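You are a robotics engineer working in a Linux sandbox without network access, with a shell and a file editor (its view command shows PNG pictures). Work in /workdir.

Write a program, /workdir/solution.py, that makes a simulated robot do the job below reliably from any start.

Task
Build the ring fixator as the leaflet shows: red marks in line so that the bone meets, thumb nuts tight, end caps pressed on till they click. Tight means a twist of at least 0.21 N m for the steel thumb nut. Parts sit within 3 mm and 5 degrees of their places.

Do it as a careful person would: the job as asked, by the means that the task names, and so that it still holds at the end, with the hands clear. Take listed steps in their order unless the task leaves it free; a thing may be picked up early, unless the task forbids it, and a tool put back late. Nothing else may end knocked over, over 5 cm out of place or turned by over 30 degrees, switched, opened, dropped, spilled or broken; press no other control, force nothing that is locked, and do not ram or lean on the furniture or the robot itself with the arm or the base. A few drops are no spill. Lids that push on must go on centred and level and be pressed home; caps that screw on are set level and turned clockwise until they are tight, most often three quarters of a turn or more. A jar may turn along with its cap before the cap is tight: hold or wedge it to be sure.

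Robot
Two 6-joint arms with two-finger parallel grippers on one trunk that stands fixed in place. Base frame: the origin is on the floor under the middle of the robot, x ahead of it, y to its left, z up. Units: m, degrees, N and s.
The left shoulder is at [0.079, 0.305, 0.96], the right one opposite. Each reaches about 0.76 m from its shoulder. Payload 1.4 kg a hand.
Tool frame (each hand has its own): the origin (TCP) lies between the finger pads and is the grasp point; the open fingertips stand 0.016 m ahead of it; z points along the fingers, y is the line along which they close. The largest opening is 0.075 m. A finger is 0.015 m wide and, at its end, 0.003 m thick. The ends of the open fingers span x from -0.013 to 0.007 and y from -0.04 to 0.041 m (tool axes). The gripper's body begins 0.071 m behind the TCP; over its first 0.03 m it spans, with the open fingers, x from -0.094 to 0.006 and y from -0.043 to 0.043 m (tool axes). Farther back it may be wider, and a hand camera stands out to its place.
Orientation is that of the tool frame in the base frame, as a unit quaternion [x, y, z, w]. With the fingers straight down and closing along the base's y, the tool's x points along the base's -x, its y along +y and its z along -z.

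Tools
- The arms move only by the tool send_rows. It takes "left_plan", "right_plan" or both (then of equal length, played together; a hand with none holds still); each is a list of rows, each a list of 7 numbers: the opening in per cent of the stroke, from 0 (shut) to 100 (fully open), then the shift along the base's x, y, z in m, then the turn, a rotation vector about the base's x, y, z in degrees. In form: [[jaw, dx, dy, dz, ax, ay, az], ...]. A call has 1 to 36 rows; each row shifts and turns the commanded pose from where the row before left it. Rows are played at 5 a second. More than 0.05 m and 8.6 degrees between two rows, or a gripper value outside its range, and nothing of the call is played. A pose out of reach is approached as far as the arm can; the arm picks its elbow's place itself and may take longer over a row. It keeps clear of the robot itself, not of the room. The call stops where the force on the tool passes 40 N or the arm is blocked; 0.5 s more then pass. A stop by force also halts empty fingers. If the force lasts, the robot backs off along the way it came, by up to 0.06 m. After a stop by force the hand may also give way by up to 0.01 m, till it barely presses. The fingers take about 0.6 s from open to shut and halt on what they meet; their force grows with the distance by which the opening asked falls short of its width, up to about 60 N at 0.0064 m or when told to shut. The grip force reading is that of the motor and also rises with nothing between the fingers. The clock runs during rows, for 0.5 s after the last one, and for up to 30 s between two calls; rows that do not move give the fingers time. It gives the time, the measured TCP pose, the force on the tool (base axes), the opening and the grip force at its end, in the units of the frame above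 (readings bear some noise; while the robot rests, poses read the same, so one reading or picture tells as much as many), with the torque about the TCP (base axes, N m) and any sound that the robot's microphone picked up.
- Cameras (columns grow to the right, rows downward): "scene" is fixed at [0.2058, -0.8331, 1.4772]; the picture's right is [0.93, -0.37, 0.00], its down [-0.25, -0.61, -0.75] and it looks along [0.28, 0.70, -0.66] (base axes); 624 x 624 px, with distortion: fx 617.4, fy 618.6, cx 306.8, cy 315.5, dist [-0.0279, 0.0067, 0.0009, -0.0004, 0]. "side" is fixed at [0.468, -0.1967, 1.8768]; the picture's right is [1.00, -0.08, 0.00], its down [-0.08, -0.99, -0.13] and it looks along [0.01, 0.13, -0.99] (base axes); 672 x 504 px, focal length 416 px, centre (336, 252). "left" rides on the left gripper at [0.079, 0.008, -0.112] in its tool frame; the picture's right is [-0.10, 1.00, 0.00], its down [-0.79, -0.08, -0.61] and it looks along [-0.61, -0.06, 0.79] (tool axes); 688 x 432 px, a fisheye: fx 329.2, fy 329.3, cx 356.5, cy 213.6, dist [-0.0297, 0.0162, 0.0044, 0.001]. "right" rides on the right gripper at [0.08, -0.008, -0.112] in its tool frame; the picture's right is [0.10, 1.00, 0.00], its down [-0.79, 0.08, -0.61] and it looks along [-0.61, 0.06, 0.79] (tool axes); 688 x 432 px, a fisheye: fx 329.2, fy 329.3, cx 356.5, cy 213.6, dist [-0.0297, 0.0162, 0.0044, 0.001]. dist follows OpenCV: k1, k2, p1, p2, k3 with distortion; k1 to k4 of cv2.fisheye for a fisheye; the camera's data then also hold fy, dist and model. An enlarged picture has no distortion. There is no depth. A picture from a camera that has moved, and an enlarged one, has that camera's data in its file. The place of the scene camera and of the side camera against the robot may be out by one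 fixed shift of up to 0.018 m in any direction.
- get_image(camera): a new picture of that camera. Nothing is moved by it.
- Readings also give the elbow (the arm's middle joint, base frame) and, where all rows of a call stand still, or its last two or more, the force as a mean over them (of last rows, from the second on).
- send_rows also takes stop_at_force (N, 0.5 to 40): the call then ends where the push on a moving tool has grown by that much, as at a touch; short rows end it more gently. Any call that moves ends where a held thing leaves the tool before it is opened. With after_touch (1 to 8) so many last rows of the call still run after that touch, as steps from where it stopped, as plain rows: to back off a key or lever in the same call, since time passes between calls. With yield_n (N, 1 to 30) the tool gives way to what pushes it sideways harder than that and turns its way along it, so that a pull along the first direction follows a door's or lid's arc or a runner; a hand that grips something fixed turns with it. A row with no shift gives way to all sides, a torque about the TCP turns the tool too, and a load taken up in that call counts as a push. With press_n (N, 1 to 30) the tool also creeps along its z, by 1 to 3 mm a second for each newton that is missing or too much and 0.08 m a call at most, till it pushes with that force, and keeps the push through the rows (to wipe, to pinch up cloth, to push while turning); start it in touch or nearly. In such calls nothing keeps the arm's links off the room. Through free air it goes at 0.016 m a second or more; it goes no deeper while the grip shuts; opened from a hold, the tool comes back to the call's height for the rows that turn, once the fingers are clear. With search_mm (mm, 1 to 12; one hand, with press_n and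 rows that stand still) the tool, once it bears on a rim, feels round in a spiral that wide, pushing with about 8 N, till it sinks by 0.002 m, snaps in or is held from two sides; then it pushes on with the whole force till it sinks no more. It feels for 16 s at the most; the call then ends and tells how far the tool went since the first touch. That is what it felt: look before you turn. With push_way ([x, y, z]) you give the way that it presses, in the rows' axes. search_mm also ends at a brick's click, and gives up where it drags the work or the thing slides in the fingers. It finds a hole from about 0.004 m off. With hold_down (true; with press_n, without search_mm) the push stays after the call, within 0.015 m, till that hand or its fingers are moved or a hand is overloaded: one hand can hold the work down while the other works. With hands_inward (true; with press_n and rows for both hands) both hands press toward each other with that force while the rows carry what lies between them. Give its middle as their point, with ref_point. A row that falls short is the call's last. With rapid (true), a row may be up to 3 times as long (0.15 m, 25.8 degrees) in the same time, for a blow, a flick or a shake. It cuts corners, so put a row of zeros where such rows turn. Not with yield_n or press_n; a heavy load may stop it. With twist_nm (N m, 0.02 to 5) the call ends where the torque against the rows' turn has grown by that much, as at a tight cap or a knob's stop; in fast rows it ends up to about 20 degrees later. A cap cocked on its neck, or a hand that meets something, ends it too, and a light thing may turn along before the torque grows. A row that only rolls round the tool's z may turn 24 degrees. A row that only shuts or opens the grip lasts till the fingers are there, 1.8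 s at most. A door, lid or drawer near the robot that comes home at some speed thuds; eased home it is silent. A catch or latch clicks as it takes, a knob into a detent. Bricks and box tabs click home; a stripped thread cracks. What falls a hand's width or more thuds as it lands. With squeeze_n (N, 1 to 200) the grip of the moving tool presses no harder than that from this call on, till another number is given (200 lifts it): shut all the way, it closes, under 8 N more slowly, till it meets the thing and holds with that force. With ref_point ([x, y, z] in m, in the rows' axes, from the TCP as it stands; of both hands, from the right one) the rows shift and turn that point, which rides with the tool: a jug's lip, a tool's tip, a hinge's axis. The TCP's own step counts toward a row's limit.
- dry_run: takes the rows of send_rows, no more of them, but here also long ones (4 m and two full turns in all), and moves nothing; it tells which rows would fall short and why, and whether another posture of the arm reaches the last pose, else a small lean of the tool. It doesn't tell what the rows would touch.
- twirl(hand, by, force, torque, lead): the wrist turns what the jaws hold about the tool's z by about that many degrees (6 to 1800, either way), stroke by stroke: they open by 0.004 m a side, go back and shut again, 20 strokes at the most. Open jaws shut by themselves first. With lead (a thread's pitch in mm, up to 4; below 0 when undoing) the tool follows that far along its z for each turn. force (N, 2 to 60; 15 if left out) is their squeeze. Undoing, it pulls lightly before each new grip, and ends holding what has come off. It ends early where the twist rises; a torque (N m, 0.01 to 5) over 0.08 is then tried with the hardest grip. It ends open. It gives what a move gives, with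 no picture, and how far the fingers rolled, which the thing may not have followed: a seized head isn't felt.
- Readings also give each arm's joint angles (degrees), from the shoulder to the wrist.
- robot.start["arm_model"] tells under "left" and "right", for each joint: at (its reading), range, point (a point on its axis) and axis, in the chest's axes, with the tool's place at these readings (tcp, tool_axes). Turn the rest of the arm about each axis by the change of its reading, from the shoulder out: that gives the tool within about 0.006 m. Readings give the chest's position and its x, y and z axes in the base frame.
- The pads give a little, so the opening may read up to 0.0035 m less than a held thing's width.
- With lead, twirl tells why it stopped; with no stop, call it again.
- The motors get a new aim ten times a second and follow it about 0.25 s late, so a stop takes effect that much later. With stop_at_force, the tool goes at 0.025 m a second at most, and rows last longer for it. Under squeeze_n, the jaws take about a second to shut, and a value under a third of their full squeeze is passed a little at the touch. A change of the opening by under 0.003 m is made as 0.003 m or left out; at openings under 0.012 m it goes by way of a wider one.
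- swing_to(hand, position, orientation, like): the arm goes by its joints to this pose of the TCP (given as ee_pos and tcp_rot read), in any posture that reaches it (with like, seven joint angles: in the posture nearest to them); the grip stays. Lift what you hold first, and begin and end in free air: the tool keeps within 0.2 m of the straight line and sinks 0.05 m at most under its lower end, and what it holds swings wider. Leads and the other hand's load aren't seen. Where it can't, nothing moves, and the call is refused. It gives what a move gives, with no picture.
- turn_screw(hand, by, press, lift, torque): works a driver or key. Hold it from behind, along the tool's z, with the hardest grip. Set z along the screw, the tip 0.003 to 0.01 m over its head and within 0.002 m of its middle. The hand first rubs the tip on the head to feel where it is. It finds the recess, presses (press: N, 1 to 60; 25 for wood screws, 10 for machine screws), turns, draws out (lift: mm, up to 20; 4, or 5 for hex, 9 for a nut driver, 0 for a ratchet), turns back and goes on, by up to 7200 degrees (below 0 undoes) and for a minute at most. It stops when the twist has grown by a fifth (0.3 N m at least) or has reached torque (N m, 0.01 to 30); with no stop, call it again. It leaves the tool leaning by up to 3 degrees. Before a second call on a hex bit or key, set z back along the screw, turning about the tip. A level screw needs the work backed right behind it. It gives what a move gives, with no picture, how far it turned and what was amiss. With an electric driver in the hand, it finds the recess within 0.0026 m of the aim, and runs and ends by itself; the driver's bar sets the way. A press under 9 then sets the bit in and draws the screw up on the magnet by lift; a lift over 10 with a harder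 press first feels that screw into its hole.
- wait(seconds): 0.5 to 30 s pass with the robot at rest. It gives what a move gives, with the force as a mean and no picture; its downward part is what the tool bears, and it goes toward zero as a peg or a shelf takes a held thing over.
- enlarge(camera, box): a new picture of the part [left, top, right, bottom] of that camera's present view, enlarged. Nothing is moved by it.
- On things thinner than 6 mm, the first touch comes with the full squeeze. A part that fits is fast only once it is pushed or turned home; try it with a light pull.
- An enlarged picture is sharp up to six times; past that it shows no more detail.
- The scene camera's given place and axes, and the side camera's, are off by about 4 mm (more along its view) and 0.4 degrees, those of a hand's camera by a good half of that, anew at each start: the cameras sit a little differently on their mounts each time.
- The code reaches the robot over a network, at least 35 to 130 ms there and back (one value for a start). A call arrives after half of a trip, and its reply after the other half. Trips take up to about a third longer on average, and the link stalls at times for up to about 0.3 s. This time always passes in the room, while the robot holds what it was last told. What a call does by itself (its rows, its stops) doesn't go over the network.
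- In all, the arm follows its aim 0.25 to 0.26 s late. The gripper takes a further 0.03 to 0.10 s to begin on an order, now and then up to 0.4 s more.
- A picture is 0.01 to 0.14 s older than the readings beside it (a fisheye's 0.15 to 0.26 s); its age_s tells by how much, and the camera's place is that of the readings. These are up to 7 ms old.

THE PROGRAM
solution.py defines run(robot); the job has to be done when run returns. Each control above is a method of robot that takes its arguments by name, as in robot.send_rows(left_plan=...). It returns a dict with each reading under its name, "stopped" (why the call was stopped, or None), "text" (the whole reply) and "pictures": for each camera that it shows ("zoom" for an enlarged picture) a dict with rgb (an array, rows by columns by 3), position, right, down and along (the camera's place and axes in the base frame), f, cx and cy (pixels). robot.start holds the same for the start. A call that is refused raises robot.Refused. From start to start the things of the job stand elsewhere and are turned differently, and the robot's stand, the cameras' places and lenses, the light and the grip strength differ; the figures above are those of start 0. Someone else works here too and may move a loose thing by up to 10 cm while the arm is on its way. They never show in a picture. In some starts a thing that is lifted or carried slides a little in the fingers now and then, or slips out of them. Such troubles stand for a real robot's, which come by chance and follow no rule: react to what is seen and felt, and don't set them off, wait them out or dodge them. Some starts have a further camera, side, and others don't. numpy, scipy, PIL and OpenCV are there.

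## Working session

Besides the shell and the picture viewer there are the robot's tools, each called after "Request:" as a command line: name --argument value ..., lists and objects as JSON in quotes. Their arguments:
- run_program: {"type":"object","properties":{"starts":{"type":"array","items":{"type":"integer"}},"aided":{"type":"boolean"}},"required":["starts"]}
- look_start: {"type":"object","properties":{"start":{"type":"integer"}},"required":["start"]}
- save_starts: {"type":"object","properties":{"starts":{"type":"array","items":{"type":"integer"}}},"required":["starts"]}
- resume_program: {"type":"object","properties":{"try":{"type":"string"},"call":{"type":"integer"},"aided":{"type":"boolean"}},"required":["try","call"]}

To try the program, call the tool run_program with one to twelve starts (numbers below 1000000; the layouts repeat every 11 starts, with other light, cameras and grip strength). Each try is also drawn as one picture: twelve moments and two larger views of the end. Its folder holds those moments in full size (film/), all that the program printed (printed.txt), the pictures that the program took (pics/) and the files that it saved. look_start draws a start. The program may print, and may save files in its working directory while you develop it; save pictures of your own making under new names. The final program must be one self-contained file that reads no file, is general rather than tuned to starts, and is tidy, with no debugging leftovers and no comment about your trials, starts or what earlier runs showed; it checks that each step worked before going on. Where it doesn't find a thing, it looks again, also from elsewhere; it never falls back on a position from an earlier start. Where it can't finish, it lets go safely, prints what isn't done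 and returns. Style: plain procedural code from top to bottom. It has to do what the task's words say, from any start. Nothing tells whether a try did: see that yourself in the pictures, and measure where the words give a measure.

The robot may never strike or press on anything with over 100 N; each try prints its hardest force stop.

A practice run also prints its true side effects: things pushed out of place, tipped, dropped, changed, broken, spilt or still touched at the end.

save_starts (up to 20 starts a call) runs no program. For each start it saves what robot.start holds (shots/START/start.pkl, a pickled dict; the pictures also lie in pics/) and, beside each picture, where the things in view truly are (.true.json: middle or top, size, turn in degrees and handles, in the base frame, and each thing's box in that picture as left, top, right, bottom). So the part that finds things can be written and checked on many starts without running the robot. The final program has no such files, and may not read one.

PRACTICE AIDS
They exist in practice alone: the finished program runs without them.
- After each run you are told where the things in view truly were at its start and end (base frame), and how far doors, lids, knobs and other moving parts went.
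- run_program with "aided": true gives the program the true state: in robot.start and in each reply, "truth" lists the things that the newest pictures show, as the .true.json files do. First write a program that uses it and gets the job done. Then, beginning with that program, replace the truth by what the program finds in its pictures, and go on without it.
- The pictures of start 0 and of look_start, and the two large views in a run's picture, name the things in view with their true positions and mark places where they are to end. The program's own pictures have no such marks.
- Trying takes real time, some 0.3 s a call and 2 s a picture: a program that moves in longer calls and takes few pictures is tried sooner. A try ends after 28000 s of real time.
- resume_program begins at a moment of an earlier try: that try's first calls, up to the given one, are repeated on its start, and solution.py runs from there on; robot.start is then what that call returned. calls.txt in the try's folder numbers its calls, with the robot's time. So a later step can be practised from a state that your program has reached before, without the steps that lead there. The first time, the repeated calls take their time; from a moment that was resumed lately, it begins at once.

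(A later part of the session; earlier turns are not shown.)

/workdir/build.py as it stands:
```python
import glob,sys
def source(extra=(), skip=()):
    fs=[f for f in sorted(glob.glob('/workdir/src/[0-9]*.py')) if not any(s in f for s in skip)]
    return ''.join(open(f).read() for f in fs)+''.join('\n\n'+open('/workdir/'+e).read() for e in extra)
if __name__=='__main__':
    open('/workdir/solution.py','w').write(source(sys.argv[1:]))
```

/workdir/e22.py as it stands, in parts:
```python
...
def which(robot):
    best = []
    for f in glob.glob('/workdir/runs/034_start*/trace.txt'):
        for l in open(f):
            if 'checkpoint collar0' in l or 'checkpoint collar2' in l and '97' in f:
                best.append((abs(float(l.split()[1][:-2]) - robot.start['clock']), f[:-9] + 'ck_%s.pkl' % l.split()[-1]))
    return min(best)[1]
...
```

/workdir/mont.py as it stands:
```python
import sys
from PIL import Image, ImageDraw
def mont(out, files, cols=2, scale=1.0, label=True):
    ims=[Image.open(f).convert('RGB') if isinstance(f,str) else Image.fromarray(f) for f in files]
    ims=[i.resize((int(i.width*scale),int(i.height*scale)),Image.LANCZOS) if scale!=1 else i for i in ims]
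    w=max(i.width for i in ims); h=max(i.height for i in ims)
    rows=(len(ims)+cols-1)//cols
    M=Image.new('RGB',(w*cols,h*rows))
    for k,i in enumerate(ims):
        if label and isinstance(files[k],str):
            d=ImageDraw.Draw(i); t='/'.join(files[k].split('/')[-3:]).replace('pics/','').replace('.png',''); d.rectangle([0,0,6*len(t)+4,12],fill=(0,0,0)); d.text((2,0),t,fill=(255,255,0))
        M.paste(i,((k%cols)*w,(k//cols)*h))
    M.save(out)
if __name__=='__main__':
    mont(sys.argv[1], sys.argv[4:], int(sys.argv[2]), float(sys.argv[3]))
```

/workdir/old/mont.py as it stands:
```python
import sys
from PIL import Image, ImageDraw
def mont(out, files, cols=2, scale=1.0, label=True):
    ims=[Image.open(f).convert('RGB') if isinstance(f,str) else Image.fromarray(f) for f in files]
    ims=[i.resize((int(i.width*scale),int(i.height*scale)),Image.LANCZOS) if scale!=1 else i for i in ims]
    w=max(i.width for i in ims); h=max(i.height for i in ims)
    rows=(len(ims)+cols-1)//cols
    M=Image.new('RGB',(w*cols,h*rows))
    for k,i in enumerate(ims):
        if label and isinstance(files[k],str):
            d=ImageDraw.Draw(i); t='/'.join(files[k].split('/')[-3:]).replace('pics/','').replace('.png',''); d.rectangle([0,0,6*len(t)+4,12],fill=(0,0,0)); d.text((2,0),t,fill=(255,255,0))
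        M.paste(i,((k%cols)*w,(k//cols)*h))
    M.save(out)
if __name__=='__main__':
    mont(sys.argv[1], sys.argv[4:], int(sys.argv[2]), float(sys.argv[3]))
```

```bash
cd /workdir; grep -E "TOPPLE|cannot topple|PULL|HEARD|PLAIN|!!|>> way" runs/041_*/trace.txt | cut -c1-260 | sed 's#runs/041_start##; s#/trace.txt##' | grep -v "^107"
```

```text
105:[328 488s] TOPPLE collar right lean 0 tilt 50 pick 45 place -48 drop 0 cost 0.4 goal [0.397 0.003 0.748] lean 83
105:[338 508s] HEARD: thud
105:[338 508s] !! Mishap in play: the part has slipped out of the fingers
105:[429 642s] TOPPLE thumb nut left lean 0 tilt 50 pick -90 place 33 drop 0 cost 0.9 goal [0.314 0.036 0.753] lean 83
105:[438 663s] HEARD: thud
105:[438 663s] !! Mishap in play: the part has slipped out of the fingers
105:[601 972s] !! Unseen in locate: the thumb nut is not where it was
105:[797 1380s] !! Unfinished in install: the thumb nut does not go home
106:[350 550s] TOPPLE collar right lean 0 tilt 50 pick -3 place -102 drop 0 cost 16.2 goal [ 0.361 -0.436  0.751] lean 83
106:[456 720s] TOPPLE thumb nut right lean 0 tilt 50 pick -39 place -90 drop 0 cost 7.2 goal [ 0.28  -0.353  0.756] lean 83
106:[1126 1852s] PULL loose False (False, [(np.float64(1.2), -0.3), (np.float64(2.7), -0.6), (np.float64(7.7), 0.2), (np.float64(0.2), -0.2)])
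106:[1130 1857s] HEARD: snap
106:[1136 1864s] PULL fast True (True, [(np.float64(0.6), -0.7), (np.float64(0.8), -0.8), (np.float64(1.0), -3.2), (np.float64(1.1), -3.5), (np.float64(-0.2), 0.6)])
106:[1169 1912s] PULL loose False (False, [(np.float64(0.1), 0.0), (np.float64(1.1), -0.2), (np.float64(3.6), -1.0), (np.float64(0.3), 0.2)])
106:[1176 1920s] HEARD: snap
106:[1182 1927s] PULL fast True (True, [(np.float64(0.5), -2.0), (np.float64(0.9), -2.7), (np.float64(1.0), -0.2), (np.float64(1.2), -2.8), (np.float64(0.2), 0.6)])
106:[1195 1947s] !! Unseen in locate: the end cap is not where it was
106:[1196 1948s] !! Mishap in grasp: the fingers did not close on the end cap
106:[1237 2009s] PULL loose False (False, [(np.float64(0.4), -0.2), (np.float64(2.0), 0.3), (np.float64(2.9), -0.8), (np.float64(-0.1), 0.5)])
106:[1242 2015s] HEARD: snap
106:[1248 2022s] PULL fast True (True, [(np.float64(0.6), -1.8), (np.float64(0.9), 0.2), (np.float64(1.2), -0.3), (np.float64(1.3), -1.1), (np.float64(0.4), -0.1)])
108:[327 512s] TOPPLE collar right lean 0 tilt 50 pick -30 place -96 drop 0 cost 13.1 goal [ 0.4   -0.396  0.749] lean 83
108:[428 676s] TOPPLE thumb nut right lean 0 tilt 50 pick -57 place -81 drop 0 cost 10.2 goal [ 0.359 -0.113  0.754] lean 83
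108:[1065 1778s] PULL loose False (False, [(np.float64(1.9), 0.2), (np.float64(14.2), 1.2), (np.float64(7.0), 0.4), (np.float64(3.3), 0.2), (np.float64(1.0), -0.8)])
108:[1074 1789s] !! Mishap in play: the right arm was stopped (stopped in row 3 (right hand): the arm was blocked; the commanded pose is now the measured one)
108:[1135 1887s] PULL loose False (False, [(np.float64(2.5), -1.0), (np.float64(4.2), -0.6), (np.float64(1.3), -0.1), (np.float64(0.2), 1.2)])
108:[1141 1895s] HEARD: snap
108:[1147 1902s] PULL fast True (True, [(np.float64(1.7), -3.1), (np.float64(2.0), -1.1), (np.float64(2.3), -3.6), (np.float64(2.5), -5.4), (np.float64(1.4), 0.5)])
108:[1175 1944s] PULL loose False (False, [(np.float64(1.8), 1.1), (np.float64(4.2), 0.4), (np.float64(-0.2), 0.2)])
108:[1178 1948s] HEARD: snap
108:[1184 1955s] PULL fast True (True, [(np.float64(0.5), -3.1), (np.float64(0.9), -2.8), (np.float64(1.3), -2.7), (np.float64(1.5), -3.7), (np.float64(0.3), 0.7)])
108:[1216 2000s] PULL loose False (False, [(np.float64(0.8), 0.0), (np.float64(3.5), 0.3), (np.float64(1.3), 0.6), (np.float64(1.3), 0.3), (np.float64(-1.2), 1.1)])
108:[1221 2006s] HEARD: snap
108:[1227 2013s] PULL fast True (True, [(np.float64(-0.1), -2.8), (np.float64(0.2), -1.9), (np.float64(0.7), -1.3), (np.float64(0.7), -6.2), (np.float64(-0.3), -0.3)])
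109:[318 490s] TOPPLE collar right lean 0 tilt 50 pick -39 place -48 drop 0 cost 3.9 goal [ 0.357 -0.197  0.748] lean 83
109:[425 675s] TOPPLE thumb nut right lean 0 tilt 50 pick -45 place -39 drop 0 cost 1.3 goal [ 0.354 -0.075  0.753] lean 83
109:[648 1069s] !! Unseen in locate: the thumb nut is not where it was
109:[656 1084s] !! Unseen in check_hold: the thumb nut does not show in the fingers
109:[1008 1728s] PULL loose False (False, [(np.float64(2.4), -0.6), (np.float64(2.9), -0.3), (np.float64(5.3), 0.5), (np.float64(0.2), -0.4)])
109:[1014 1736s] HEARD: snap
109:[1020 1743s] PULL fast True (True, [(np.float64(0.3), -0.8), (np.float64(0.6), -1.9), (np.float64(0.9), -3.2), (np.float64(1.0), -3.0), (np.float64(0.1), 1.1)])
109:[1026 1748s] >> way_to_stand end cap right lean 0 tilt 35 pick -63 place 57 drop 0 cost -4.8 goal [ 0.44  -0.08   0.739] lean 0
109:[1070 1833s] PULL loose False (False, [(np.float64(0.4), -0.1), (np.float64(1.5), 0.2), (np.float64(4.2), 0.2), (np.float64(0.2), 2.0)])
109:[1075 1839s] HEARD: snap
109:[1081 1846s] PULL fast True (True, [(np.float64(0.1), -1.7), (np.float64(0.7), -1.7), (np.float64(0.6), -2.6), (np.float64(0.6), -3.0), (np.float64(-0.1), 1.3)])
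109:[1109 1892s] PULL loose False (False, [(np.float64(4.4), -0.1), (np.float64(0.2), 0.4)])
109:[1114 1898s] HEARD: snap
109:[1120 1905s] PULL fast True (True, [(np.float64(0.4), -0.4), (np.float64(1.0), -2.4), (np.float64(1.6), -2.8), (np.float64(1.4), -4.8), (np.float64(0.0), 0.3)])
110:[356 558s] TOPPLE collar right lean 0 tilt 50 pick -21 place 105 drop 0 cost 1.4 goal [ 0.361 -0.244  0.751] lean 83
110:[460 724s] TOPPLE thumb nut right lean 0 tilt 50 pick -51 place -102 drop 0 cost 7.0 goal [ 0.361 -0.393  0.756] lean 83
110:[943 1540s] !! Mishap in put_on: the thumb nut does not go on
110:[983 1622s] !! Unseen in check_hold: the thumb nut does not show in the fingers
110:[1013 1686s] >> way_to_stand None
110:[1013 1686s] >> way_to_clear thumb nut right lean 93 tilt -125 pick -102 place -90 drop 0 cost -2.8 goal [ 0.36  -0.328  0.756] lean 90
110:[1015 1712s] !! Mishap in grasp: the thumb nut has been shifted
110:[1197 2030s] PULL loose False (False, [(np.float64(6.4), 0.7), (np.float64(0.5), 0.3)])
110:[1202 2035s] HEARD: snap
110:[1208 2042s] PULL fast True (True, [(np.float64(0.7), -1.2), (np.float64(1.4), -0.9), (np.float64(1.2), -6.3), (np.float64(1.5), -4.3), (np.float64(0.6), 0.4)])
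110:[1238 2084s] PULL loose False (False, [(np.float64(0.3), -0.3), (np.float64(3.7), -2.0), (np.float64(-0.3), 0.4)])
110:[1242 2088s] HEARD: snap
110:[1248 2095s] PULL fast True (True, [(np.float64(0.6), -1.3), (np.float64(0.8), -1.1), (np.float64(1.1), -0.7), (np.float64(1.6), -3.7), (np.float64(0.1), 0.9)])
110:[1280 2137s] PULL loose False (False, [(np.float64(0.7), -1.2), (np.float64(1.4), -0.2), (np.float64(4.1), 0.0), (np.float64(-0.1), 0.3)])
110:[1285 2143s] HEARD: snap
110:[1291 2150s] PULL fast True (True, [(np.float64(0.3), -3.2), (np.float64(0.5), -0.8), (np.float64(0.7), -2.0), (np.float64(1.0), -2.7), (np.float64(0.1), 0.6)])
111:[288 451s] TOPPLE collar right lean 0 tilt 50 pick 78 place -96 drop 0 cost 2.5 goal [ 0.481 -0.276  0.746] lean 83
111:[318 515s] !! Unseen in locate: the collar is not where it was
111:[319 516s] !! Mishap in grasp: the fingers did not close on the collar
111:[368 603s] !! Mishap in grasp: the collar has been shifted
111:[436 718s] TOPPLE thumb nut right lean 0 tilt 50 pick 72 place -72 drop 0 cost 1.1 goal [ 0.478 -0.153  0.751] lean 83
111:[917 1709s] PULL loose False (False, [(np.float64(0.3), 0.3), (np.float64(2.5), -1.2), (np.float64(5.0), -1.4), (np.float64(0.7), -1.0)])
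111:[921 1714s] HEARD: snap
111:[927 1721s] PULL fast True (True, [(np.float64(0.1), -0.6), (np.float64(0.4), -1.7), (np.float64(0.4), -3.6), (np.float64(0.6), -3.6), (np.float64(0.0), 0.7)])
111:[960 1768s] PULL loose False (False, [(np.float64(0.4), 0.3), (np.float64(1.2), 0.4), (np.float64(2.9), -0.9), (np.float64(4.3), -0.9), (np.float64(0.1), 0.5)])
111:[966 1775s] HEARD: snap
111:[972 1782s] PULL fast True (True, [(np.float64(0.0), -0.6), (np.float64(0.2), -3.6), (np.float64(0.2), -3.4), (np.float64(0.3), -3.0), (np.float64(-0.1), 1.2)])
111:[1003 1830s] PULL loose False (False, [(np.float64(5.2), 1.5), (np.float64(1.6), -0.2), (np.float64(0.5), 0.7)])
111:[1007 1835s] HEARD: snap
111:[1013 1842s] PULL fast True (True, [(np.float64(0.8), -4.6), (np.float64(1.1), -3.3), (np.float64(1.4), -3.2), (np.float64(1.3), -4.2), (np.float64(0.2), 0.4)])
114:[0 0s] PLAIN
114:[1068 1665s] HEARD: snap
114:[1074 1672s] PULL fast True (True, [(np.float64(1.5), -0.7), (np.float64(2.0), -2.3), (np.float64(2.0), -2.3), (np.float64(2.8), -1.5), (np.float64(0.7), 2.6)])
114:[1100 1709s] HEARD: snap
114:[1106 1716s] PULL fast True (True, [(np.float64(0.0), -2.6), (np.float64(0.5), -3.4), (np.float64(1.0), -3.0), (np.float64(1.3), -4.3), (np.float64(0.2), 2.5)])
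114:[1136 1758s] HEARD: snap
114:[1142 1765s] PULL fast True (True, [(np.float64(0.7), -1.6), (np.float64(1.0), -2.0), (np.float64(1.1), -3.7), (np.float64(1.8), -2.5), (np.float64(0.4), 2.1)])
```

```bash
cd /workdir; tail -90 runs/041_start105/trace.txt | cut -c1-220
```

```text
[476 734s]  swing left [ 35.  58. -70.]
[488 757s]   twists [0.01, 0.06, 0.01]
[494 768s]   twists [0.04, 0.04, 0.03]
[500 780s]   twists [0.06, 0.04, 0.04]
[506 792s]   twists [0.01, 0.03, 0.06]
[512 804s]   twists [0.04, 0.05, 0.06]
[518 815s]   twists [0.09, 0.02, 0.08]
[524 827s]   twists [0.06, 0.08, -0.02]
[530 838s]   twists [0.03, 0.01, 0.07]
[536 850s]   twists [0.05, 0.07, 0.07]
[542 862s]   twists [0.04, 0.04, 0.04]
[548 874s]   twists [0.08, -0.01, 0.05]
[554 885s]   twists [0.05, 0.02, 0.02]
[560 897s]   twists [0.03, 0.06, 0.04]
[566 909s]   twists [0.05, 0.06, 0.03]
[572 920s]   twists [0.03, 0.04, 0.02]
[578 932s]   twists [0.0, 0.05, 0.03]
[584 944s]   twists [0.07, 0.08, 0.35]
[596 963s]   last twists [0.21, 0.18, 0.24, 0.32, 0.32, 0.42, 0.34]
[598 966s]  frame 0.66 [ 0.1 -0.2 -0.5]
[599 966s]  height 0.86 0.1 colour 1.00
[599 966s] checkpoint thumb_nut1
[599 966s] pick thumb nut left [ 0.4487 -0.1725  0.7503] tilt/pick/place/drop/cost [ 35. -51. -42.   0.  -2.]
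[601 972s] !! Unseen in locate: the thumb nut is not where it was
[601 972s]  locate 0.32 [0. 0. 0.] colour 1.00
[601 972s] >> recover
[601 972s] >> empty_hands
[601 972s] >> look_again
[604 984s] spot [ 0.4487 -0.1725  0.7593] [('end cap', 0.98), ('end cap', 0.98), ('end cap', 0.98), ('thumb nut', 0.88)]
[606 994s] spot [ 0.4487 -0.1725  0.7593] [('end cap', 0.96), ('end cap', 0.96), ('end cap', 0.95), ('thumb nut', 0.86)]
[608 1006s] spot [ 0.4487 -0.1725  0.7593] [('end cap', 0.99), ('end cap', 0.98), ('end cap', 0.98), ('thumb nut', 0.84)]
[610 1018s] spot [ 0.4487 -0.1725  0.7593] [('end cap', 0.99), ('end cap', 0.98), ('end cap', 0.95), ('thumb nut', 0.89)]
[612 1028s] spot [ 0.42   -0.148   0.7593] [('end cap', 0.98), ('end cap', 0.96), ('end cap', 0.95), ('thumb nut', 0.89)]
[614 1043s] spot [ 0.6    -0.148   0.7593] [('thumb nut', 0.87)]
[616 1053s] spot [0.6    0.052  0.7593] []
[618 1071s] spot [0.42   0.052  0.7593] [('thumb nut', 0.84)]
[618 1071s] surveyed True [('end cap', [0.471, -0.244, 0.747]), ('end cap', [0.377, -0.186, 0.747]), ('end cap', [0.425, -0.214, 0.747]), ('thumb nut', [0.498, -0.2, 0.747]), ('thumb nut', [0.422, 0.107, 0.747])]
[618 1071s] pick thumb nut left [0.4219 0.1072 0.7473] tilt/pick/place/drop/cost [ 35. -72. -42.   0.  -2.]
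[621 1084s]  locate 0.82 [  6.4   7.9 -12.5] colour 0.17
[626 1093s]  locate 0.85 [ 0.4 -0.1  0.1] colour 0.00
[628 1096s]  picked F [ 0.3 -0.2 -1.8] Tq [ 0.01  0.01 -0.02] op 26.3
[630 1099s]  hold 0.74 [ 0.9  0.1 -0.1] mm [-0.1 -0.2 -0. ] deg op 26.3
[633 1106s]  unsettled [-0.1 -0.9  1.3] [-0.18 -0.37  0.02 -0.16  0.27 -0.01]
[634 1106s]  hold 0.71 [-0.   0.1  0. ] mm [ 0. -0. -0.] deg op 26.3
[635 1106s]  frame 0.71 [ 0.4 -1.2 -0.1]
[639 1112s]  hold 0.77 [ 0.  -0.1 -0. ] mm [-0.1 -0.  -0.1] deg op 26.3
[640 1112s]  frame 0.73 [ 0.5 -1.2 -0.6]
[643 1117s]  hold 0.76 [0.  0.1 0. ] mm [ 0.  -0.1  0. ] deg op 26.3
[644 1117s]  frame 0.7 [ 0.2 -1.1 -0.3]
[644 1117s]  lined up [ 0.1 -0.6  5.1] mm [-0.2 -0.2 -0. ] deg
[645 1120s]  hole True rubs 0 [-3.  -0.2 -4.7]
[648 1124s]  slid [ 0.1 -1.7 -5.4] of 23.0 F [-4.3  0.7  9.1] Tq [ 0.   -0.03 -0.01] op 26.3
[651 1127s]  hold 0.68 [-0.  -0.1 -0. ] mm [ 0.2  0.  -0.3] deg op 26.3
[653 1129s]  hold 0.72 [0.  0.1 0. ] mm [-0.  -0.   0.1] deg op 26.3
[654 1129s]  frame 0.72 [ 0.5 -1.1 -0.4]
[656 1132s]  hold 0.66 [ 0.  -0.1 -0. ] mm [-0. -0. -0.] deg op 26.3
[657 1132s]  frame 0.73 [ 0.4 -1.  -0.6]
[657 1132s]  lined up [ 0.5 -0.   6.2] mm [-0.1 -0.2  0.3] deg
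[658 1134s]  hole True rubs 0 [-2.8  0.1 -4.5]
[662 1140s]  slid [ -1.5   0.9 -24.4] of 23.0 F [0.4 0.  0. ] Tq [0.   0.04 0.  ] op 26.3
[667 1145s]  frame 0.72 [ 0.4 -0.5 -0.5]
[668 1145s]  height 0.79 1.1 colour 0.92
[668 1145s]  swing left [ 35.  79. -76.]
[678 1165s]   twists [0.02, 0.06, 0.05, 0.03]
[685 1179s]   twists [0.02, 0.06, 0.03, 0.05]
[692 1192s]   twists [0.0, 0.03, 0.03, 0.02]
[699 1206s]   twists [0.06, 0.05, 0.09, -0.02]
[706 1219s]   twists [0.03, 0.03, 0.03, 0.03]
[713 1233s]   twists [0.05, 0.07, 0.03, 0.05]
[720 1246s]   twists [0.06, 0.06, 0.06, 0.07]
[727 1259s]   twists [0.03, 0.02, 0.03, 0.05]
[734 1273s]   twists [0.05, 0.02, 0.03, 0.01]
[741 1286s]   twists [0.02, 0.03, 0.05, 0.03]
[748 1300s]   twists [-0.06, 0.01, 0.04, 0.05]
[755 1313s]   twists [0.04, 0.08, 0.08, 0.05]
[762 1326s]   twists [0.04, 0.04, 0.07, 0.04]
[769 1340s]   twists [0.06, 0.02, 0.04, 0.27]
[782 1360s]   last twists [0.06, 0.16, 0.13, 0.23, 0.16, 0.28, 0.33, 0.41]
[784 1364s]  frame 0.73 [ 0.3 -0.1 -0.4]
[785 1364s]  height 0.47 None colour 1.00
[787 1367s]  frame 0.66 [-0.1 -0.2 -0.4]
[788 1367s]  height 0.35 None colour 0.92
[790 1370s]  frame 0.72 [ 0.3 -0.2 -0.2]
[791 1370s]  height 0.32 None colour 0.92
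[793 1375s]  frame 0.66 [ 0.1 -0.1 -0.1]
[794 1375s]  height 0.44 None colour 0.83
[796 1380s]  frame 0.7 [ 0.2  0.  -0.4]
[797 1380s]  height 0.37 None colour 0.92
[797 1380s] !! Unfinished in install: the thumb nut does not go home
[797 1380s] >> empty_hands
```

```bash
cd /workdir; cat d.py; ls runs/041_start105/ | grep -E "p_0(61|62|63|66|78|79)" ; grep -E "TOPPLE|cannot topple|HEARD|!!|>> way|surveyed|pick " runs/041_start107/trace.txt | cut -c1-240 | tail -70
```

```text
import build as B_,pickle,json,glob,time,os
exec(compile(B_.source(),'all.py','exec')); open('/workdir/all.py','w').write(B_.source())
from mont import mont
from PIL import Image
np.set_printoptions(precision=4, suppress=True, linewidth=200)
def load(f): return pickle.load(open(f,'rb'))
class Fake: pass
KIND={'short spacer':'short spacer','long spacer':'long spacer','blue fixator ring':'blue ring','gold fixator ring':'gold ring','steel collar':'collar','steel thumb nut':'thumb nut','end cap':'end cap'}
def truth_things(tr):
    out=[]; base=None
    for t in tr:
        c=np.array(t['centre'])
        if t['name']=='fixator base': base=upright([c[0],c[1],t['foot_top_z'][0]],(t['yaw']+90)*DEG); continue
        if t['name'] not in KIND: continue
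        k=KIND[t['name']]; z=t['foot_top_z'][0]+PARTS[k]['hang']
        out.append(dict(kind=k,pose=upright([c[0],c[1],z],(t['yaw']+90)*DEG),placed=False,rod=None))
    for k in ('thumb nut','end cap'):
        L=[t for t in out if t['kind']==k]; C=[t for t in out if t['kind']=='collar']
        if len(L)==2 and len(C)==3: out.append(dict(kind=k,pose=shifted(L[1]['pose'],C[2]['pose'][:3,3]-C[1]['pose'][:3,3]),placed=False,rod=None))
    return base,out
def truth_job(s):
    r=Fake(); r.start=load('shots/%d/start.pkl'%s); job=new_job(r); best=[]
    for f in glob.glob('shots/%d/pics/*.true.json'%s):
        t=json.load(open(f))['things']
        if len(t)>len(best): best=t
    job['base'],job['things']=truth_things(best); job['table']=0.74
    job['stands']=[t['pose'].copy() for t in job['things'] if 'ring' in t['kind']]
    return job
def lp(f):
    pic,job,extra=load(f)
    if 'png' in pic: pic['rgb']=cv2.imdecode(pic['png'],-1); pic['covered']=cv2.imdecode(pic['cov'],-1)
    pic['soft']=cv2.GaussianBlur(np.sqrt(pic['rgb'].astype(np.float32)/255+0.02),(0,0),0.8)
    return pic,job,extra
def draw(pic,T,edges,im=None,col=(255,0,255),k=1):
    im=cv2.resize(pic['rgb'],None,fx=k,fy=k,interpolation=cv2.INTER_CUBIC) if im is None else im
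    X,uv,n=image_edges(pic,inv(pic['pose'])@T,edges)
    for u,v in uv: cv2.circle(im,(int(round(((u+.5)*k-.5)*16)),int(round(((v+.5)*k-.5)*16))),14,col,-1,cv2.LINE_AA,4)
    return im
def outline(pic,im=None):
    im=pic['rgb'].copy() if im is None else im
    cv2.drawContours(im,cv2.findContours(pic['covered'],cv2.RETR_LIST,cv2.CHAIN_APPROX_NONE)[0],-1,(0,255,255),1); return im
def grid(ims,cols,f='tmp/m.png',scale=1):
    h=max(i.shape[0] for i in ims); w=max(i.shape[1] for i in ims); rows=-(-len(ims)//cols)
    o=np.zeros((rows*h,cols*w,3),np.uint8)
    for k,i in enumerate(ims): o[k//cols*h:k//cols*h+i.shape[0],k%cols*w:k%cols*w+i.shape[1]]=i
    if scale!=1: o=cv2.resize(o,None,fx=scale,fy=scale,interpolation=cv2.INTER_AREA)
    Image.fromarray(o).save(f)
def unsoft(v): return np.uint8(np.clip(v**2-0.02,0,1)*255)
class Replay:
    """Plays a try's replies back, whatever is asked."""
    Refused=KeyError
    def __init__(s,run):
        s.run=run; s.log=load(run+'/log.pkl'); s.i=0
        s.files=sorted(f for f in glob.glob(run+'/pics/*.png') if not os.path.basename(f).startswith('000')); s.k=0
        s.start=load(run+'/start.pkl') if os.path.exists(run+'/start.pkl') else None
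    def pic(s,f):
        p={k:(np.array(v) if isinstance(v,list) else v) for k,v in json.load(open(f[:-4]+'.json')).items()}
        p['rgb']=np.array(Image.open(f).convert('RGB')); return p
    def __getattr__(s,name):
        def call(**kw):
            n,nm,k,r=s.log[s.i]; s.i+=1
            assert nm==name,(n,nm,name)
            r=dict(r)
            if name in('get_image','enlarge'):
                f=s.files[s.k]; s.k+=1; r['pictures']={os.path.basename(f)[4:-4]:s.pic(f)}
            return r
        return call
p_0610_spot.pkl
p_0612_spot.pkl
p_0614_spot.pkl
p_0616_spot.pkl
p_0618_spot.pkl
p_0621_locate.pkl
p_0626_locate.pkl
p_0630_hold.pkl
p_0634_hold.pkl
p_0635_frame.pkl
p_0639_hold.pkl
p_0667_frame.pkl
p_0668_height.pkl
p_0784_frame.pkl
p_0785_height.pkl
p_0787_frame.pkl
p_0788_height.pkl
p_0790_frame.pkl
p_0791_height.pkl
p_0793_frame.pkl
p_0794_height.pkl
p_0796_frame.pkl
p_0797_height.pkl
[515 930s] >> way_to_clear None
[515 930s] !! Mishap in find_way: no hand can bring the collar to its place
[519 950s] surveyed True [('end cap', [0.483, -0.36, 0.746]), ('thumb nut', [0.553, -0.334, 0.746]), ('thumb nut', [0.502, -0.314, 0.746]), ('end cap', [0.432, -0.34, 0.746]), ('thumb nut', [0.45, -0.294, 0.746]), ('end cap', [0.535, -0.381
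[519 950s] >> way_to_stand None
[519 950s] >> way_to_clear None
[531 988s] >> way_to_stand None
[531 988s] >> way_to_clear None
[531 988s] !! Mishap in find_way: no hand can bring the collar to its place
[533 998s] surveyed True [('end cap', [0.483, -0.36, 0.746]), ('thumb nut', [0.553, -0.334, 0.746]), ('thumb nut', [0.502, -0.314, 0.746]), ('end cap', [0.432, -0.34, 0.746]), ('end cap', [0.535, -0.381, 0.746]), ('thumb nut', [0.45, -0.294
[533 998s] >> way_to_stand None
[533 998s] >> way_to_clear None
[545 1036s] >> way_to_stand None
[545 1036s] >> way_to_clear None
[545 1036s] !! Mishap in find_way: no hand can bring the collar to its place
[561 1094s] surveyed True [('end cap', [0.483, -0.36, 0.746]), ('thumb nut', [0.553, -0.334, 0.746]), ('thumb nut', [0.502, -0.314, 0.746]), ('end cap', [0.432, -0.34, 0.746]), ('end cap', [0.535, -0.381, 0.746]), ('thumb nut', [0.45, -0.29
[561 1094s] >> way_to_stand None
[561 1094s] >> way_to_clear None
[573 1133s] >> way_to_stand None
[573 1133s] >> way_to_clear None
[573 1133s] !! Mishap in find_way: no hand can bring the collar to its place
[577 1152s] surveyed True [('end cap', [0.483, -0.36, 0.746]), ('thumb nut', [0.553, -0.334, 0.746]), ('thumb nut', [0.502, -0.314, 0.746]), ('end cap', [0.432, -0.34, 0.746]), ('end cap', [0.535, -0.381, 0.746]), ('thumb nut', [0.45, -0.29
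[577 1152s] >> way_to_stand None
[577 1152s] >> way_to_clear None
[589 1191s] >> way_to_stand None
[589 1191s] >> way_to_clear None
[589 1191s] !! Mishap in find_way: no hand can bring the collar to its place
[591 1202s] surveyed True [('end cap', [0.483, -0.36, 0.746]), ('thumb nut', [0.553, -0.334, 0.746]), ('thumb nut', [0.502, -0.314, 0.746]), ('end cap', [0.432, -0.34, 0.746]), ('end cap', [0.535, -0.381, 0.746]), ('thumb nut', [0.45, -0.29
[591 1202s] >> way_to_stand None
[591 1202s] >> way_to_clear None
[603 1241s] >> way_to_stand None
[603 1241s] >> way_to_clear None
[603 1241s] !! Mishap in find_way: no hand can bring the collar to its place
[649 1388s] surveyed True [('end cap', [0.483, -0.36, 0.746]), ('thumb nut', [0.553, -0.334, 0.746]), ('thumb nut', [0.502, -0.314, 0.746]), ('end cap', [0.432, -0.34, 0.746]), ('end cap', [0.535, -0.381, 0.746]), ('thumb nut', [0.45, -0.29
[649 1388s] >> way_to_stand None
[649 1388s] >> way_to_clear None
[661 1427s] >> way_to_stand None
[661 1427s] >> way_to_clear None
[661 1427s] !! Mishap in find_way: no hand can bring the collar to its place
[665 1445s] surveyed True [('end cap', [0.483, -0.36, 0.746]), ('thumb nut', [0.553, -0.334, 0.746]), ('thumb nut', [0.502, -0.314, 0.746]), ('end cap', [0.432, -0.34, 0.746]), ('end cap', [0.535, -0.381, 0.746]), ('thumb nut', [0.45, -0.29
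[665 1445s] >> way_to_stand None
[665 1445s] >> way_to_clear None
[677 1480s] >> way_to_stand None
[677 1480s] >> way_to_clear None
[677 1480s] !! Mishap in find_way: no hand can bring the collar to its place
[679 1490s] surveyed True [('end cap', [0.483, -0.36, 0.746]), ('thumb nut', [0.553, -0.334, 0.746]), ('thumb nut', [0.502, -0.314, 0.746]), ('end cap', [0.432, -0.34, 0.746]), ('end cap', [0.535, -0.381, 0.746]), ('thumb nut', [0.45, -0.29
[679 1490s] >> way_to_stand None
[679 1490s] >> way_to_clear None
[691 1526s] >> way_to_stand None
[691 1526s] >> way_to_clear None
[691 1526s] !! Mishap in find_way: no hand can bring the collar to its place
[737 1677s] surveyed True [('end cap', [0.483, -0.36, 0.746]), ('thumb nut', [0.553, -0.334, 0.746]), ('thumb nut', [0.502, -0.314, 0.746]), ('end cap', [0.432, -0.34, 0.746]), ('end cap', [0.535, -0.381, 0.746]), ('thumb nut', [0.45, -0.29
[737 1677s] >> way_to_stand None
[737 1677s] >> way_to_clear None
[749 1720s] >> way_to_stand None
[749 1720s] >> way_to_clear None
[749 1720s] !! Mishap in find_way: no hand can bring the collar to its place
[753 1739s] surveyed True [('end cap', [0.483, -0.36, 0.746]), ('thumb nut', [0.553, -0.334, 0.746]), ('thumb nut', [0.502, -0.314, 0.746]), ('end cap', [0.432, -0.34, 0.746]), ('end cap', [0.535, -0.381, 0.746]), ('thumb nut', [0.45, -0.29
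[753 1739s] >> way_to_stand None
[753 1739s] >> way_to_clear None
[765 1776s] >> way_to_stand None
[765 1776s] >> way_to_clear None
[765 1776s] !! Mishap in find_way: no hand can bring the collar to its place
[767 1787s] surveyed True [('end cap', [0.483, -0.36, 0.746]), ('thumb nut', [0.553, -0.334, 0.746]), ('thumb nut', [0.502, -0.314, 0.746]), ('end cap', [0.432, -0.34, 0.746]), ('end cap', [0.535, -0.381, 0.746]), ('thumb nut', [0.45, -0.29
[767 1787s] >> way_to_stand None
[767 1787s] >> way_to_clear None
[779 1826s] >> way_to_stand None
[779 1826s] >> way_to_clear None
[779 1826s] !! Mishap in find_way: no hand can bring the collar to its place
[890 2210s] surveyed False [('thumb nut', [0.502, -0.314, 0.746]), ('thumb nut', [0.45, -0.294, 0.746]), ('end cap', [0.482, -0.361, 0.746]), ('end cap', [0.535, -0.381, 0.746]), ('end cap', [0.431, -0.34, 0.746]), ('thumb nut', [0.552, -0.
[890 2210s] !! Unfinished in bring: no collar could be put on
```

```bash
cd /workdir; cat src/55_models.py src/60_vis.py src/65_find.py
```

```text
# ---------------------------------------------------------------- the parts' edges

def circle(r, z, n, centre=np.zeros(3), eye=None, side=1, least=0.0):
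    """With an eye, only the arc whose outer (side 1) or inner (side -1) wall faces it."""
    a = (np.arange(n) + 0.5) * 2 * np.pi / n
    X = centre + polar(r, a, z)
    keep = slice(None) if eye is None else side * ((eye - X) * polar(1, a)).sum(1) > least * np.linalg.norm(eye - X, axis=1)
    return X[keep], polar(1, a + np.pi / 2)[keep]


def segment(a, b, n):
    a, b = np.asarray(a, float), np.asarray(b, float)
    return a + ((np.arange(n) + 0.5) / n)[:, None] * (b - a), np.tile(unit(b - a), (n, 1))


def join(parts):
    return np.vstack([p[0] for p in parts]), np.vstack([p[1] for p in parts])


def raised(edges, p):
    def model(eye):
        X, along = edges(eye - p)
        return X + p, along
    return model


def combined(models, bone):
    """Several models as one, less what the bone (its radius and top) hides."""
    def model(eye):
        X, along = join([(np.zeros((0, 3)),) * 2] + [edges(eye) for edges in models])
        d = eye - X
        nearest = X + d * np.clip(-(X * d)[:, :2].sum(1) / (d * d)[:, :2].sum(1), 0, 1)[:, None]
        keep = (np.hypot(*nearest[:, :2].T) > bone[0]) | (nearest[:, 2] > bone[1])
        return X[keep], along[keep]
    return model


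def flanks(r, z0, z1, n, eye, centre=np.zeros(3)):
    d = eye - centre
    toward, aside = np.arctan2(d[1], d[0]), np.arccos(min(r / np.hypot(d[0], d[1]), 1))
    return join([segment(centre + polar(r, a, z0), centre + polar(r, a, z1), n) for a in (toward - aside, toward + aside)])


def tube(r, z0, z1, eye, bore):
    parts = [flanks(r, z0, z1, max(6, int((z1 - z0) / 0.0012)), eye)]
    for z, beyond in ((z0, z0 - eye[2]), (z1, eye[2] - z1)):
        parts.append(circle(r, z, 40, eye=None if beyond > 0 else eye))
        if beyond > 0.1 * np.linalg.norm(eye):
            parts.append(circle(bore, z, 20))
    return join(parts)


def ring_edges(eye, z=RING_T):
    """z: the height of the ring's upper face."""
    parts = []
    for r, side in ((0.07, 1), (0.0499, -1)):
        parts += [circle(r, z, 120), circle(r, z - RING_T, 120, eye=eye, side=side, least=0.2)]
    for a in range(15, 360, 15):
        if a % 90 and a not in (30, 150, 210, 330):
            parts.append(circle(0.0037 if a % 120 == 0 else 0.00172, z, 8, polar(0.06, a * DEG)))
    parts += [segment([-0.051, y, z], [-0.069, y, z], 10) for y in (-0.007, 0.007)]
    return join(parts)


def rod_edges(eye, rod, above=BASE_RING_Z):
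    parts = [flanks(ROD_R, above, ROD_TOP - 0.001, max(6, int((ROD_TOP - above) / 0.003)), eye, rod),
             circle(0.002, ROD_TOP, 12, rod, None if eye[2] > ROD_TOP else eye)]
    if above < THREAD_Z:
        parts.append(circle(ROD_R, THREAD_Z, 16, rod, eye))
    return join(parts)


def base_edges(eye):
    corners = np.array([[1, 1, 1], [-1, 1, 1], [-1, -1, 1], [1, -1, 1]]) * [0.0838, 0.0892, 0.0115]
    return join([ring_edges(eye, BASE_RING_Z)] + [segment(corners[i], corners[i - 1], 20) for i in range(4)]
                + [rod_edges(eye, rod) for rod in RODS])


def knurl(r, z, eye=None):
    """The zigzag round a thumb nut; with an eye, only its near side."""
    corners = polar(r * np.where(np.arange(49) % 2, 0.946, 1), np.arange(49) * np.pi / 24, z)
    X, along = join([segment(a, b, 2) for a, b in zip(corners, corners[1:])])
    keep = slice(None) if eye is None else X @ unit(eye * [1, 1, 0]) > 0.3 * r
    return X[keep], along[keep]


def unhidden(edges, eye, r, z0, z1):
    """Those of the edges that a cylinder does not hide."""
    X, along = edges
    rays = X + np.arange(0.001, 0.03, 0.001)[:, None, None] * unit(eye)
    keep = ~((np.hypot(rays[..., 0], rays[..., 1]) < r) & (rays[..., 2] > z0) & (rays[..., 2] < z1)).any(0)
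    return X[keep], along[keep]


def nut_edges(eye):
    toward, aside = np.arctan2(eye[1], eye[0]), np.arccos(min(0.014 / np.hypot(eye[0], eye[1]), 1))
    teeth = [np.round((toward + side * aside) / TOOTH) * TOOTH for side in (-1, 1)]
    parts = [knurl(0.014, 0.0055, eye), knurl(0.014, 0.0145, eye)] + [segment(polar(0.014, a, 0.0055), polar(0.014, a, 0.0145), 12) for a in teeth]
    if eye[2] > 0.015 + 0.06 * np.linalg.norm(eye):
        return join(parts + [knurl(0.0135, 0.015), circle(0.00316, 0.015, 24)])
    if eye[2] < 0.005 - 0.06 * np.linalg.norm(eye):
        parts.append(unhidden(knurl(0.0135, 0.005), eye, 0.0078, 0, 0.005))
    return join(parts + [tube(0.0078, 0, 0.005, eye * [1, 1, 0] + UP * min(eye[2], 0.005), 0.00316)])


def cap_edges(eye):
    below = -eye[2] / np.linalg.norm(eye)
    parts = [flanks(0.007, 0, 0.013, 14, eye), circle(0.007, 0, 40, eye=None if below > 0 else eye),
             circle(0.007, 0.013, 40, eye=eye, least=min(below, 0)), circle(0.004, 0.016, 24, eye=None if eye[2] > 0.016 else eye, least=below)]
    return join(parts + [circle(0.003, 0, 16)] * int(below > 0.1))


def part_edges(kind):
    part = PARTS[kind]
    special = {'blue ring': ring_edges, 'gold ring': ring_edges, 'thumb nut': nut_edges, 'end cap': cap_edges}
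    return special.get(kind, lambda eye: tube(part['r'], 0, part['height'], eye, part['bore']))


# ---------------------------------------------------------------- laying a model's edges on a picture
# A model is a function of the eye's place (in the model's axes) that gives points on its visible edges and their directions.

def image_edges(pic, C, edges):
    """The usable edge points of a model at C (in the camera's axes), their pixels and their normals there."""
    X, along = edges(inv(C)[:3, 3])
    uv = to_pixels(pic, apply(C, X))
    d = to_pixels(pic, apply(C, X + 1e-4 * along)) - uv
    d /= np.linalg.norm(d, axis=1)[:, None] + 1e-12
    keep = inside(pic, uv) & (apply(C, X)[:, 2] > 0.02) & (sample(pic['covered'], uv) == 0)
    return X[keep], uv[keep], np.c_[-d[keep, 1], d[keep, 0]]


def nearest_edges(pic, uv, normals, half):
    """How far along each normal the likeliest edge within half pixels lies, and how strong it is."""
    steps = np.arange(-half - 2, half + 3)
    along = np.c_[normals[:, 1], -normals[:, 0]]
    profile = sum(sample(pic['soft'], (uv + k * along)[:, None] + steps[:, None] * normals[:, None]) for k in range(-2, 3))
    slope = np.linalg.norm(profile[:, 2:] - profile[:, :-2], axis=2) / 10
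    a, b, c = slope[:, :-2], slope[:, 1:-1], slope[:, 2:]
    offsets = steps[2:-2] + np.clip(0.5 * (a - c) / np.minimum(a - 2 * b + c, -1e-9), -1, 1)
    score = np.where((b >= a) & (b > c) & (b > 0.004), np.sqrt(b) * np.exp(-0.5 * (offsets / (0.6 * half)) ** 2), 0)
    i, k = np.arange(len(uv)), score.argmax(1)
    return offsets[i, k], np.where(score[i, k] > 0, b[i, k], 0)


def fit(pic, T, edges, spread, halves):
    """Refines the model's pose T, which is known to within spread; also gives the share of its edges that were met."""
    prior, stiff = T, np.asarray(spread, float) ** -2
    for half in halves:
        C = inv(pic['pose']) @ T
        X, uv, normals = image_edges(pic, C, edges)
        if len(X) < 12:
            return T, 0.0
        J = np.stack([((to_pixels(pic, apply(C @ twist(e), X)) - uv) * normals).sum(1) / 1e-5 for e in np.eye(6) * 1e-5], 1)
        (off, strength), x = nearest_edges(pic, uv, normals, half), np.zeros(6)
        for scale in np.maximum(half * np.array([1, 0.6, 0.4, 0.3]), 0.6):
            w = np.minimum(strength / 0.015, 1) / (1 + ((off - J @ x) / scale) ** 2) ** 2 / (1 + half / 3)
            x = np.linalg.solve(J.T @ (J * w[:, None]) + np.diag(stiff), J.T @ (w * off) + stiff * untwist(inv(T) @ prior))
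        T = T @ twist(x)
    return T, np.mean((strength > 0) & (np.abs(off - J @ x) < 1.2))


def edge_field(image, floor=0.01):
    """The direction of the edge at each pixel as a doubled angle, of length one where the edge is clear."""
    gx, gy = cv2.Sobel(image, -1, 1, 0, scale=0.125), cv2.Sobel(image, -1, 0, 1, scale=0.125)
    xx, yy, xy = (gx * gx).sum(2), (gy * gy).sum(2), (gx * gy).sum(2)
    return cv2.GaussianBlur(np.dstack([xx - yy, 2 * xy]), (0, 0), 1) / (cv2.GaussianBlur(xx + yy, (0, 0), 1)[..., None] + floor ** 2)


def field_of(pic):
    if 'field' not in pic:
        pic['field'] = edge_field(pic['soft']) * (pic['covered'] == 0)[..., None]
    return pic['field']


def doubled(normals):
    return np.float32(np.c_[normals[:, 0] ** 2 - normals[:, 1] ** 2, 2 * normals[:, 0] * normals[:, 1]])


def agreement(pic, T, edges):
    """How well the picture's edges lie along those of the model at T."""
    X, uv, normals = image_edges(pic, inv(pic['pose']) @ T, edges)
    return 0.0 if len(X) < 12 else (sample(field_of(pic), uv) * doubled(normals)).sum(1).mean()


def slide(pic, T, edges, reach, scales=(1,), blur=1.5):
    """Shifts the model across the picture, by up to reach pixels, to where its edges agree best; also gives that agreement."""
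    C = inv(pic['pose']) @ T
    X, uv, normals = image_edges(pic, C, edges)
    if len(X) < 12:
        return T, 0.0
    pad, size = reach + 120, 2 * reach + 1
    field = cv2.copyMakeBorder(cv2.GaussianBlur(field_of(pic), (0, 0), blur), pad, pad, pad, pad, cv2.BORDER_CONSTANT)
    middle = apply(C, X.mean(0))
    centre, best = to_pixels(pic, middle), (-np.inf,)
    for scale in scales:
        corners = np.rint(centre + (uv - centre) * scale).astype(int) + pad - reach
        scores = sum(field[v:v + size, u:u + size] @ d for (u, v), d in zip(corners, doubled(normals))) / len(uv)
        best = max(best, (scores.max(), scale) + np.unravel_index(scores.argmax(), scores.shape))
    score, scale, v, u = best
    moved = middle
    for _ in range(4):
        miss = centre + [u - reach, v - reach] - to_pixels(pic, moved)
        moved = unit(moved + np.r_[miss, 0] * moved[2] / pic['f']) * np.linalg.norm(middle) / scale
    return pic['pose'] @ shifted(C, moved - middle), score


def face_view(pic, T, half, cell):
    """The picture laid out on the x-y plane of the pose T: the places, their colours and which of them are in view."""
    axis = np.arange(-half, half + cell / 2, cell)
    X = apply(T, np.stack(np.meshgrid(axis, axis, 0), -1)[:, :, 0])
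    C = apply(inv(pic['pose']), X)
    uv = to_pixels(pic, C)
    return X, sample(pic['soft'], uv), inside(pic, uv) & (C[..., 2] > 0.03) & (sample(pic['covered'], uv) == 0)


def colour_names(soft):
    """For colours taken from a picture's smoothed copy: which of them go by which name."""
    hsv = cv2.cvtColor(np.float32(soft ** 2 - 0.02).clip(0, 1).reshape(-1, 1, 3), cv2.COLOR_RGB2HSV).reshape(soft.shape)
    hue, rich, light = hsv[..., 0], hsv[..., 1], hsv[..., 2]
    return dict(red=((hue < 15) | (hue > 330)) & (rich > 0.33) & (light > 0.3),
                orange=(hue > 16) & (hue < 45) & (rich > 0.57) & (light > 0.17),
                gold=(hue > 34) & (hue < 70) & (rich > 0.25) & (light > 0.35),
                green=(hue > 95) & (hue < 175) & (rich > 0.25) & (light > 0.06),
                blue=(hue > 185) & (hue < 250) & (rich > 0.33) & (light > 0.25),
                grey=(rich < 0.25) & (light < 0.8) | (light < 0.2),
                dark=(rich < 0.45) & (light < 0.45) | (light < 0.12),
                black=(rich < 0.33) & (light < 0.2),
                pale=(rich < 0.25) & (light > 0.25))


# ---------------------------------------------------------------- finding the base and learning the arms' errors

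def view_pose(target, heading, steep, distance, below, roll=0.0):
    """A tool pose from which the camera looks down at target at that steepness and sees it so far below the fingers."""
    R = grip_pose(np.zeros(3), heading, (90 - steep + below - 37.6) * DEG)[:3, :3] @ turns(2, roll * DEG)
    eye = target - distance * polar(np.cos(steep * DEG), heading, -np.sin(steep * DEG))
    return pose(R, eye - R @ [0.079, 0, -0.112])


def bearing(arm, p):
    return np.arctan2(*(p - arm['root'])[1::-1])


def find_view(job, arm, target, heading, steep, distance, below=16, roll=0):
    """A pose for looking at target, as near to the one asked as the arm allows, or None."""
    aside = wrap(heading - bearing(arm, target))
    changes = itertools.product((0, 0.2, 0.4, 0.7, 1), (0, -6, 6, -12, 12, -18, 18, -24, 24), np.arange(0, 0.25, 0.025))
    for k, more, back in sorted(changes, key=lambda c: 0.5 * c[0] * abs(aside) / DEG + abs(c[1]) + 250 * c[2]):
        view = view_pose(target, heading - k * aside, np.clip(steep + more, 16, 80), distance + back, below, roll)
        lift = headroom(job, arm, view)
        if lift < 0.07 and leeway(arm, shifted(view, UP * lift)) > 7 * DEG:
            return shifted(view, UP * lift)
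    return None


def look_at(job, arm, *view):
    T = find_view(job, arm, *view)
    try:
        if T is not None:
            travel(job, arm, T)
    except Mishap:
        return False
    return T is not None


def round_scores(field, colour, cell, radii, band):
    """At each place of a top view: how well circles of these radii meet its edges, times the colour's share of the band between two radii."""
    x, y = np.meshgrid(*[np.arange(-(n := int(max(radii) / cell) + 5), n + 1) * cell] * 2)
    r, a = np.hypot(x, y), np.arctan2(y, x)
    rims = sum(np.exp(-0.5 * ((r - s) / (1.25 * cell)) ** 2) for s in radii)
    band = np.float32((r >= band[0]) & (r < band[1]))
    edges = sum(cv2.filter2D(field[..., i], -1, np.float32(rims * f(2 * a) / rims.sum())) for i, f in enumerate((np.cos, np.sin)))
    return edges * cv2.filter2D(np.float32(colour), -1, band / band.sum())


def ring_guesses(pic, colour, planes, half, scales):
    """Rings of that colour on these planes, the likeliest first: the poses of their upper faces, turned by their red marks."""
    eye, guesses = pic['pose'][:3, 3], []
    for plane in planes:
        X, view, seen = face_view(pic, plane, half, 0.002)
        names = colour_names(view)
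        field = edge_field(view, 0.02) * cv2.erode(np.uint8(seen), np.ones((5, 5)))[..., None]
        for scale in scales:
            scores = round_scores(field, names[colour] & seen, 0.002, (0.05 * scale, 0.07 * scale), 0.06 * scale + np.array([-0.007, 0.007]))
            middle = X[np.unravel_index(scores.argmax(), scores.shape)]
            mark = X[names['red'] & seen & (np.abs(np.linalg.norm(X - middle, axis=2) - scale * 0.06) < 0.012)]
            if scores.max() > 0.2 and len(mark) >= 8:
                away = (middle - np.median(mark, axis=0)) @ plane[:3, :3]
                guesses.append((scores.max(), pose(plane[:3, :3] @ turns(2, np.arctan2(away[1], away[0])), eye + (middle - eye) / scale)))
    return [T for _, T in sorted(guesses, key=lambda guess: -guess[0])]


def base_outline(base):
    return apply(base, np.vstack([polar(0.085, np.arange(8) * np.pi / 4, 0.02), RODS + UP * ROD_TOP]))


def sight_base(pic, guesses, least):
    """The bare base's pose as this picture shows it, or None if less than that share of its edges is met."""
    best, reach = (None, least), min(50, int(pic['f'] / 13))
    halves = [half for half in (24, 16, 12, 12, 8, 8, 5, 3, 2, 2) if half < reach / 2]
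    for guess in guesses:
        found, _ = slide(pic, guess, base_edges, reach, (0.96, 0.98, 1, 1.02, 1.04), 2.5)
        best = max(best, fit(pic, found, base_edges, [0.01] * 3 + [0.05] * 3, halves), key=lambda found: found[1])
        if best[1] > 0.8:
            break
    return best[0]


def base_guesses(pic, near, half):
    plane = upright(np.r_[near[:2], TABLE_GUESS + BASE_RING_Z])
    return [shifted(ring, -UP * BASE_RING_Z) for ring in ring_guesses(pic, 'grey', [plane], half, np.linspace(0.88, 1.12, 7))]


def learn_errors(job, arm, sightings, base_is_known):
    """Fits the arm's errors, and if need be the base's place, to sightings: (reading, slack, base in the camera's axes)."""
    guess = job['base']

    def base_of(x):
        return guess if base_is_known else guess @ upright(x[25:28], x[28])

    def misses(x):
        rows = []
        for read, slack, seen in sightings:
            trial = dict(arm, errors=x[:25], slack=slack)
            rows.append(untwist(inv(true_pose(trial, read)) @ base_of(x) @ inv(seen) @ inv(mount(trial))))
        rows = np.array(rows) / ([0.0003] * 3 + [0.0015] * 3)
        rows /= (1 + (rows ** 2).sum(1, keepdims=True) / 60) ** 0.25
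        return np.r_[rows.ravel(), (x[:25] - ERROR_MEAN) / ERROR_SPREAD, x[25:] / 0.1]

    x = least_squares(misses, np.r_[arm['errors'], np.zeros(4)], x_scale=0.001, max_nfev=15).x
    arm['errors'], job['base'] = x[:25], base_of(x)
    job['table'] = job['base'][2, 3]


def search_base(job, arm):
    """Looks over the table until the base shows, and gives its rough pose as the hand's camera has it."""
    for (steep, distance), (x, y) in itertools.product(((55, 0.44), (45, 0.36)), BASE_LOOKS):
        target = np.array([x, y, TABLE_GUESS + BASE_RING_Z])
        if look_at(job, arm, target, 0.6 * bearing(arm, target), steep, distance):
            pic = photo(job, arm)
            found = sight_base(pic, base_guesses(pic, target, 0.36), 0.7)
            if found is not None:
                return upright(found[:3, 3], yaw_of(found))
    raise Unfinished('the base is not in sight')


def calibrate(job, arm):
    """Looks at the base from all sides, and learns from that where the hand and its camera truly are."""
    base_is_known, sightings = job['base'] is not None, []
    if not base_is_known:
        job['base'] = search_base(job, arm)
    for aside, steep, distance, below, roll in CALIBRATION_VIEWS:
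        target = apply(job['base'], UP * 0.06)
        if not look_at(job, arm, target, bearing(arm, target) + aside * DEG, steep, distance, below, roll):
            continue
        guesses = (base_guesses(photo(job, arm), target, 0.16) if len(sightings) < 2 else []) + [job['base']]
        pic = photo(job, arm, base_outline(guesses[0]))
        found = sight_base(pic, guesses, 0.6)
        if found is not None:
            sightings.append((pic['read'], arm['slack'], inv(pic['pose']) @ found))
            learn_errors(job, arm, sightings, base_is_known)
    if len(sightings) < 5:
        raise Unfinished('the base could not be seen well enough')
    arm['doubt'] = 0.012
```

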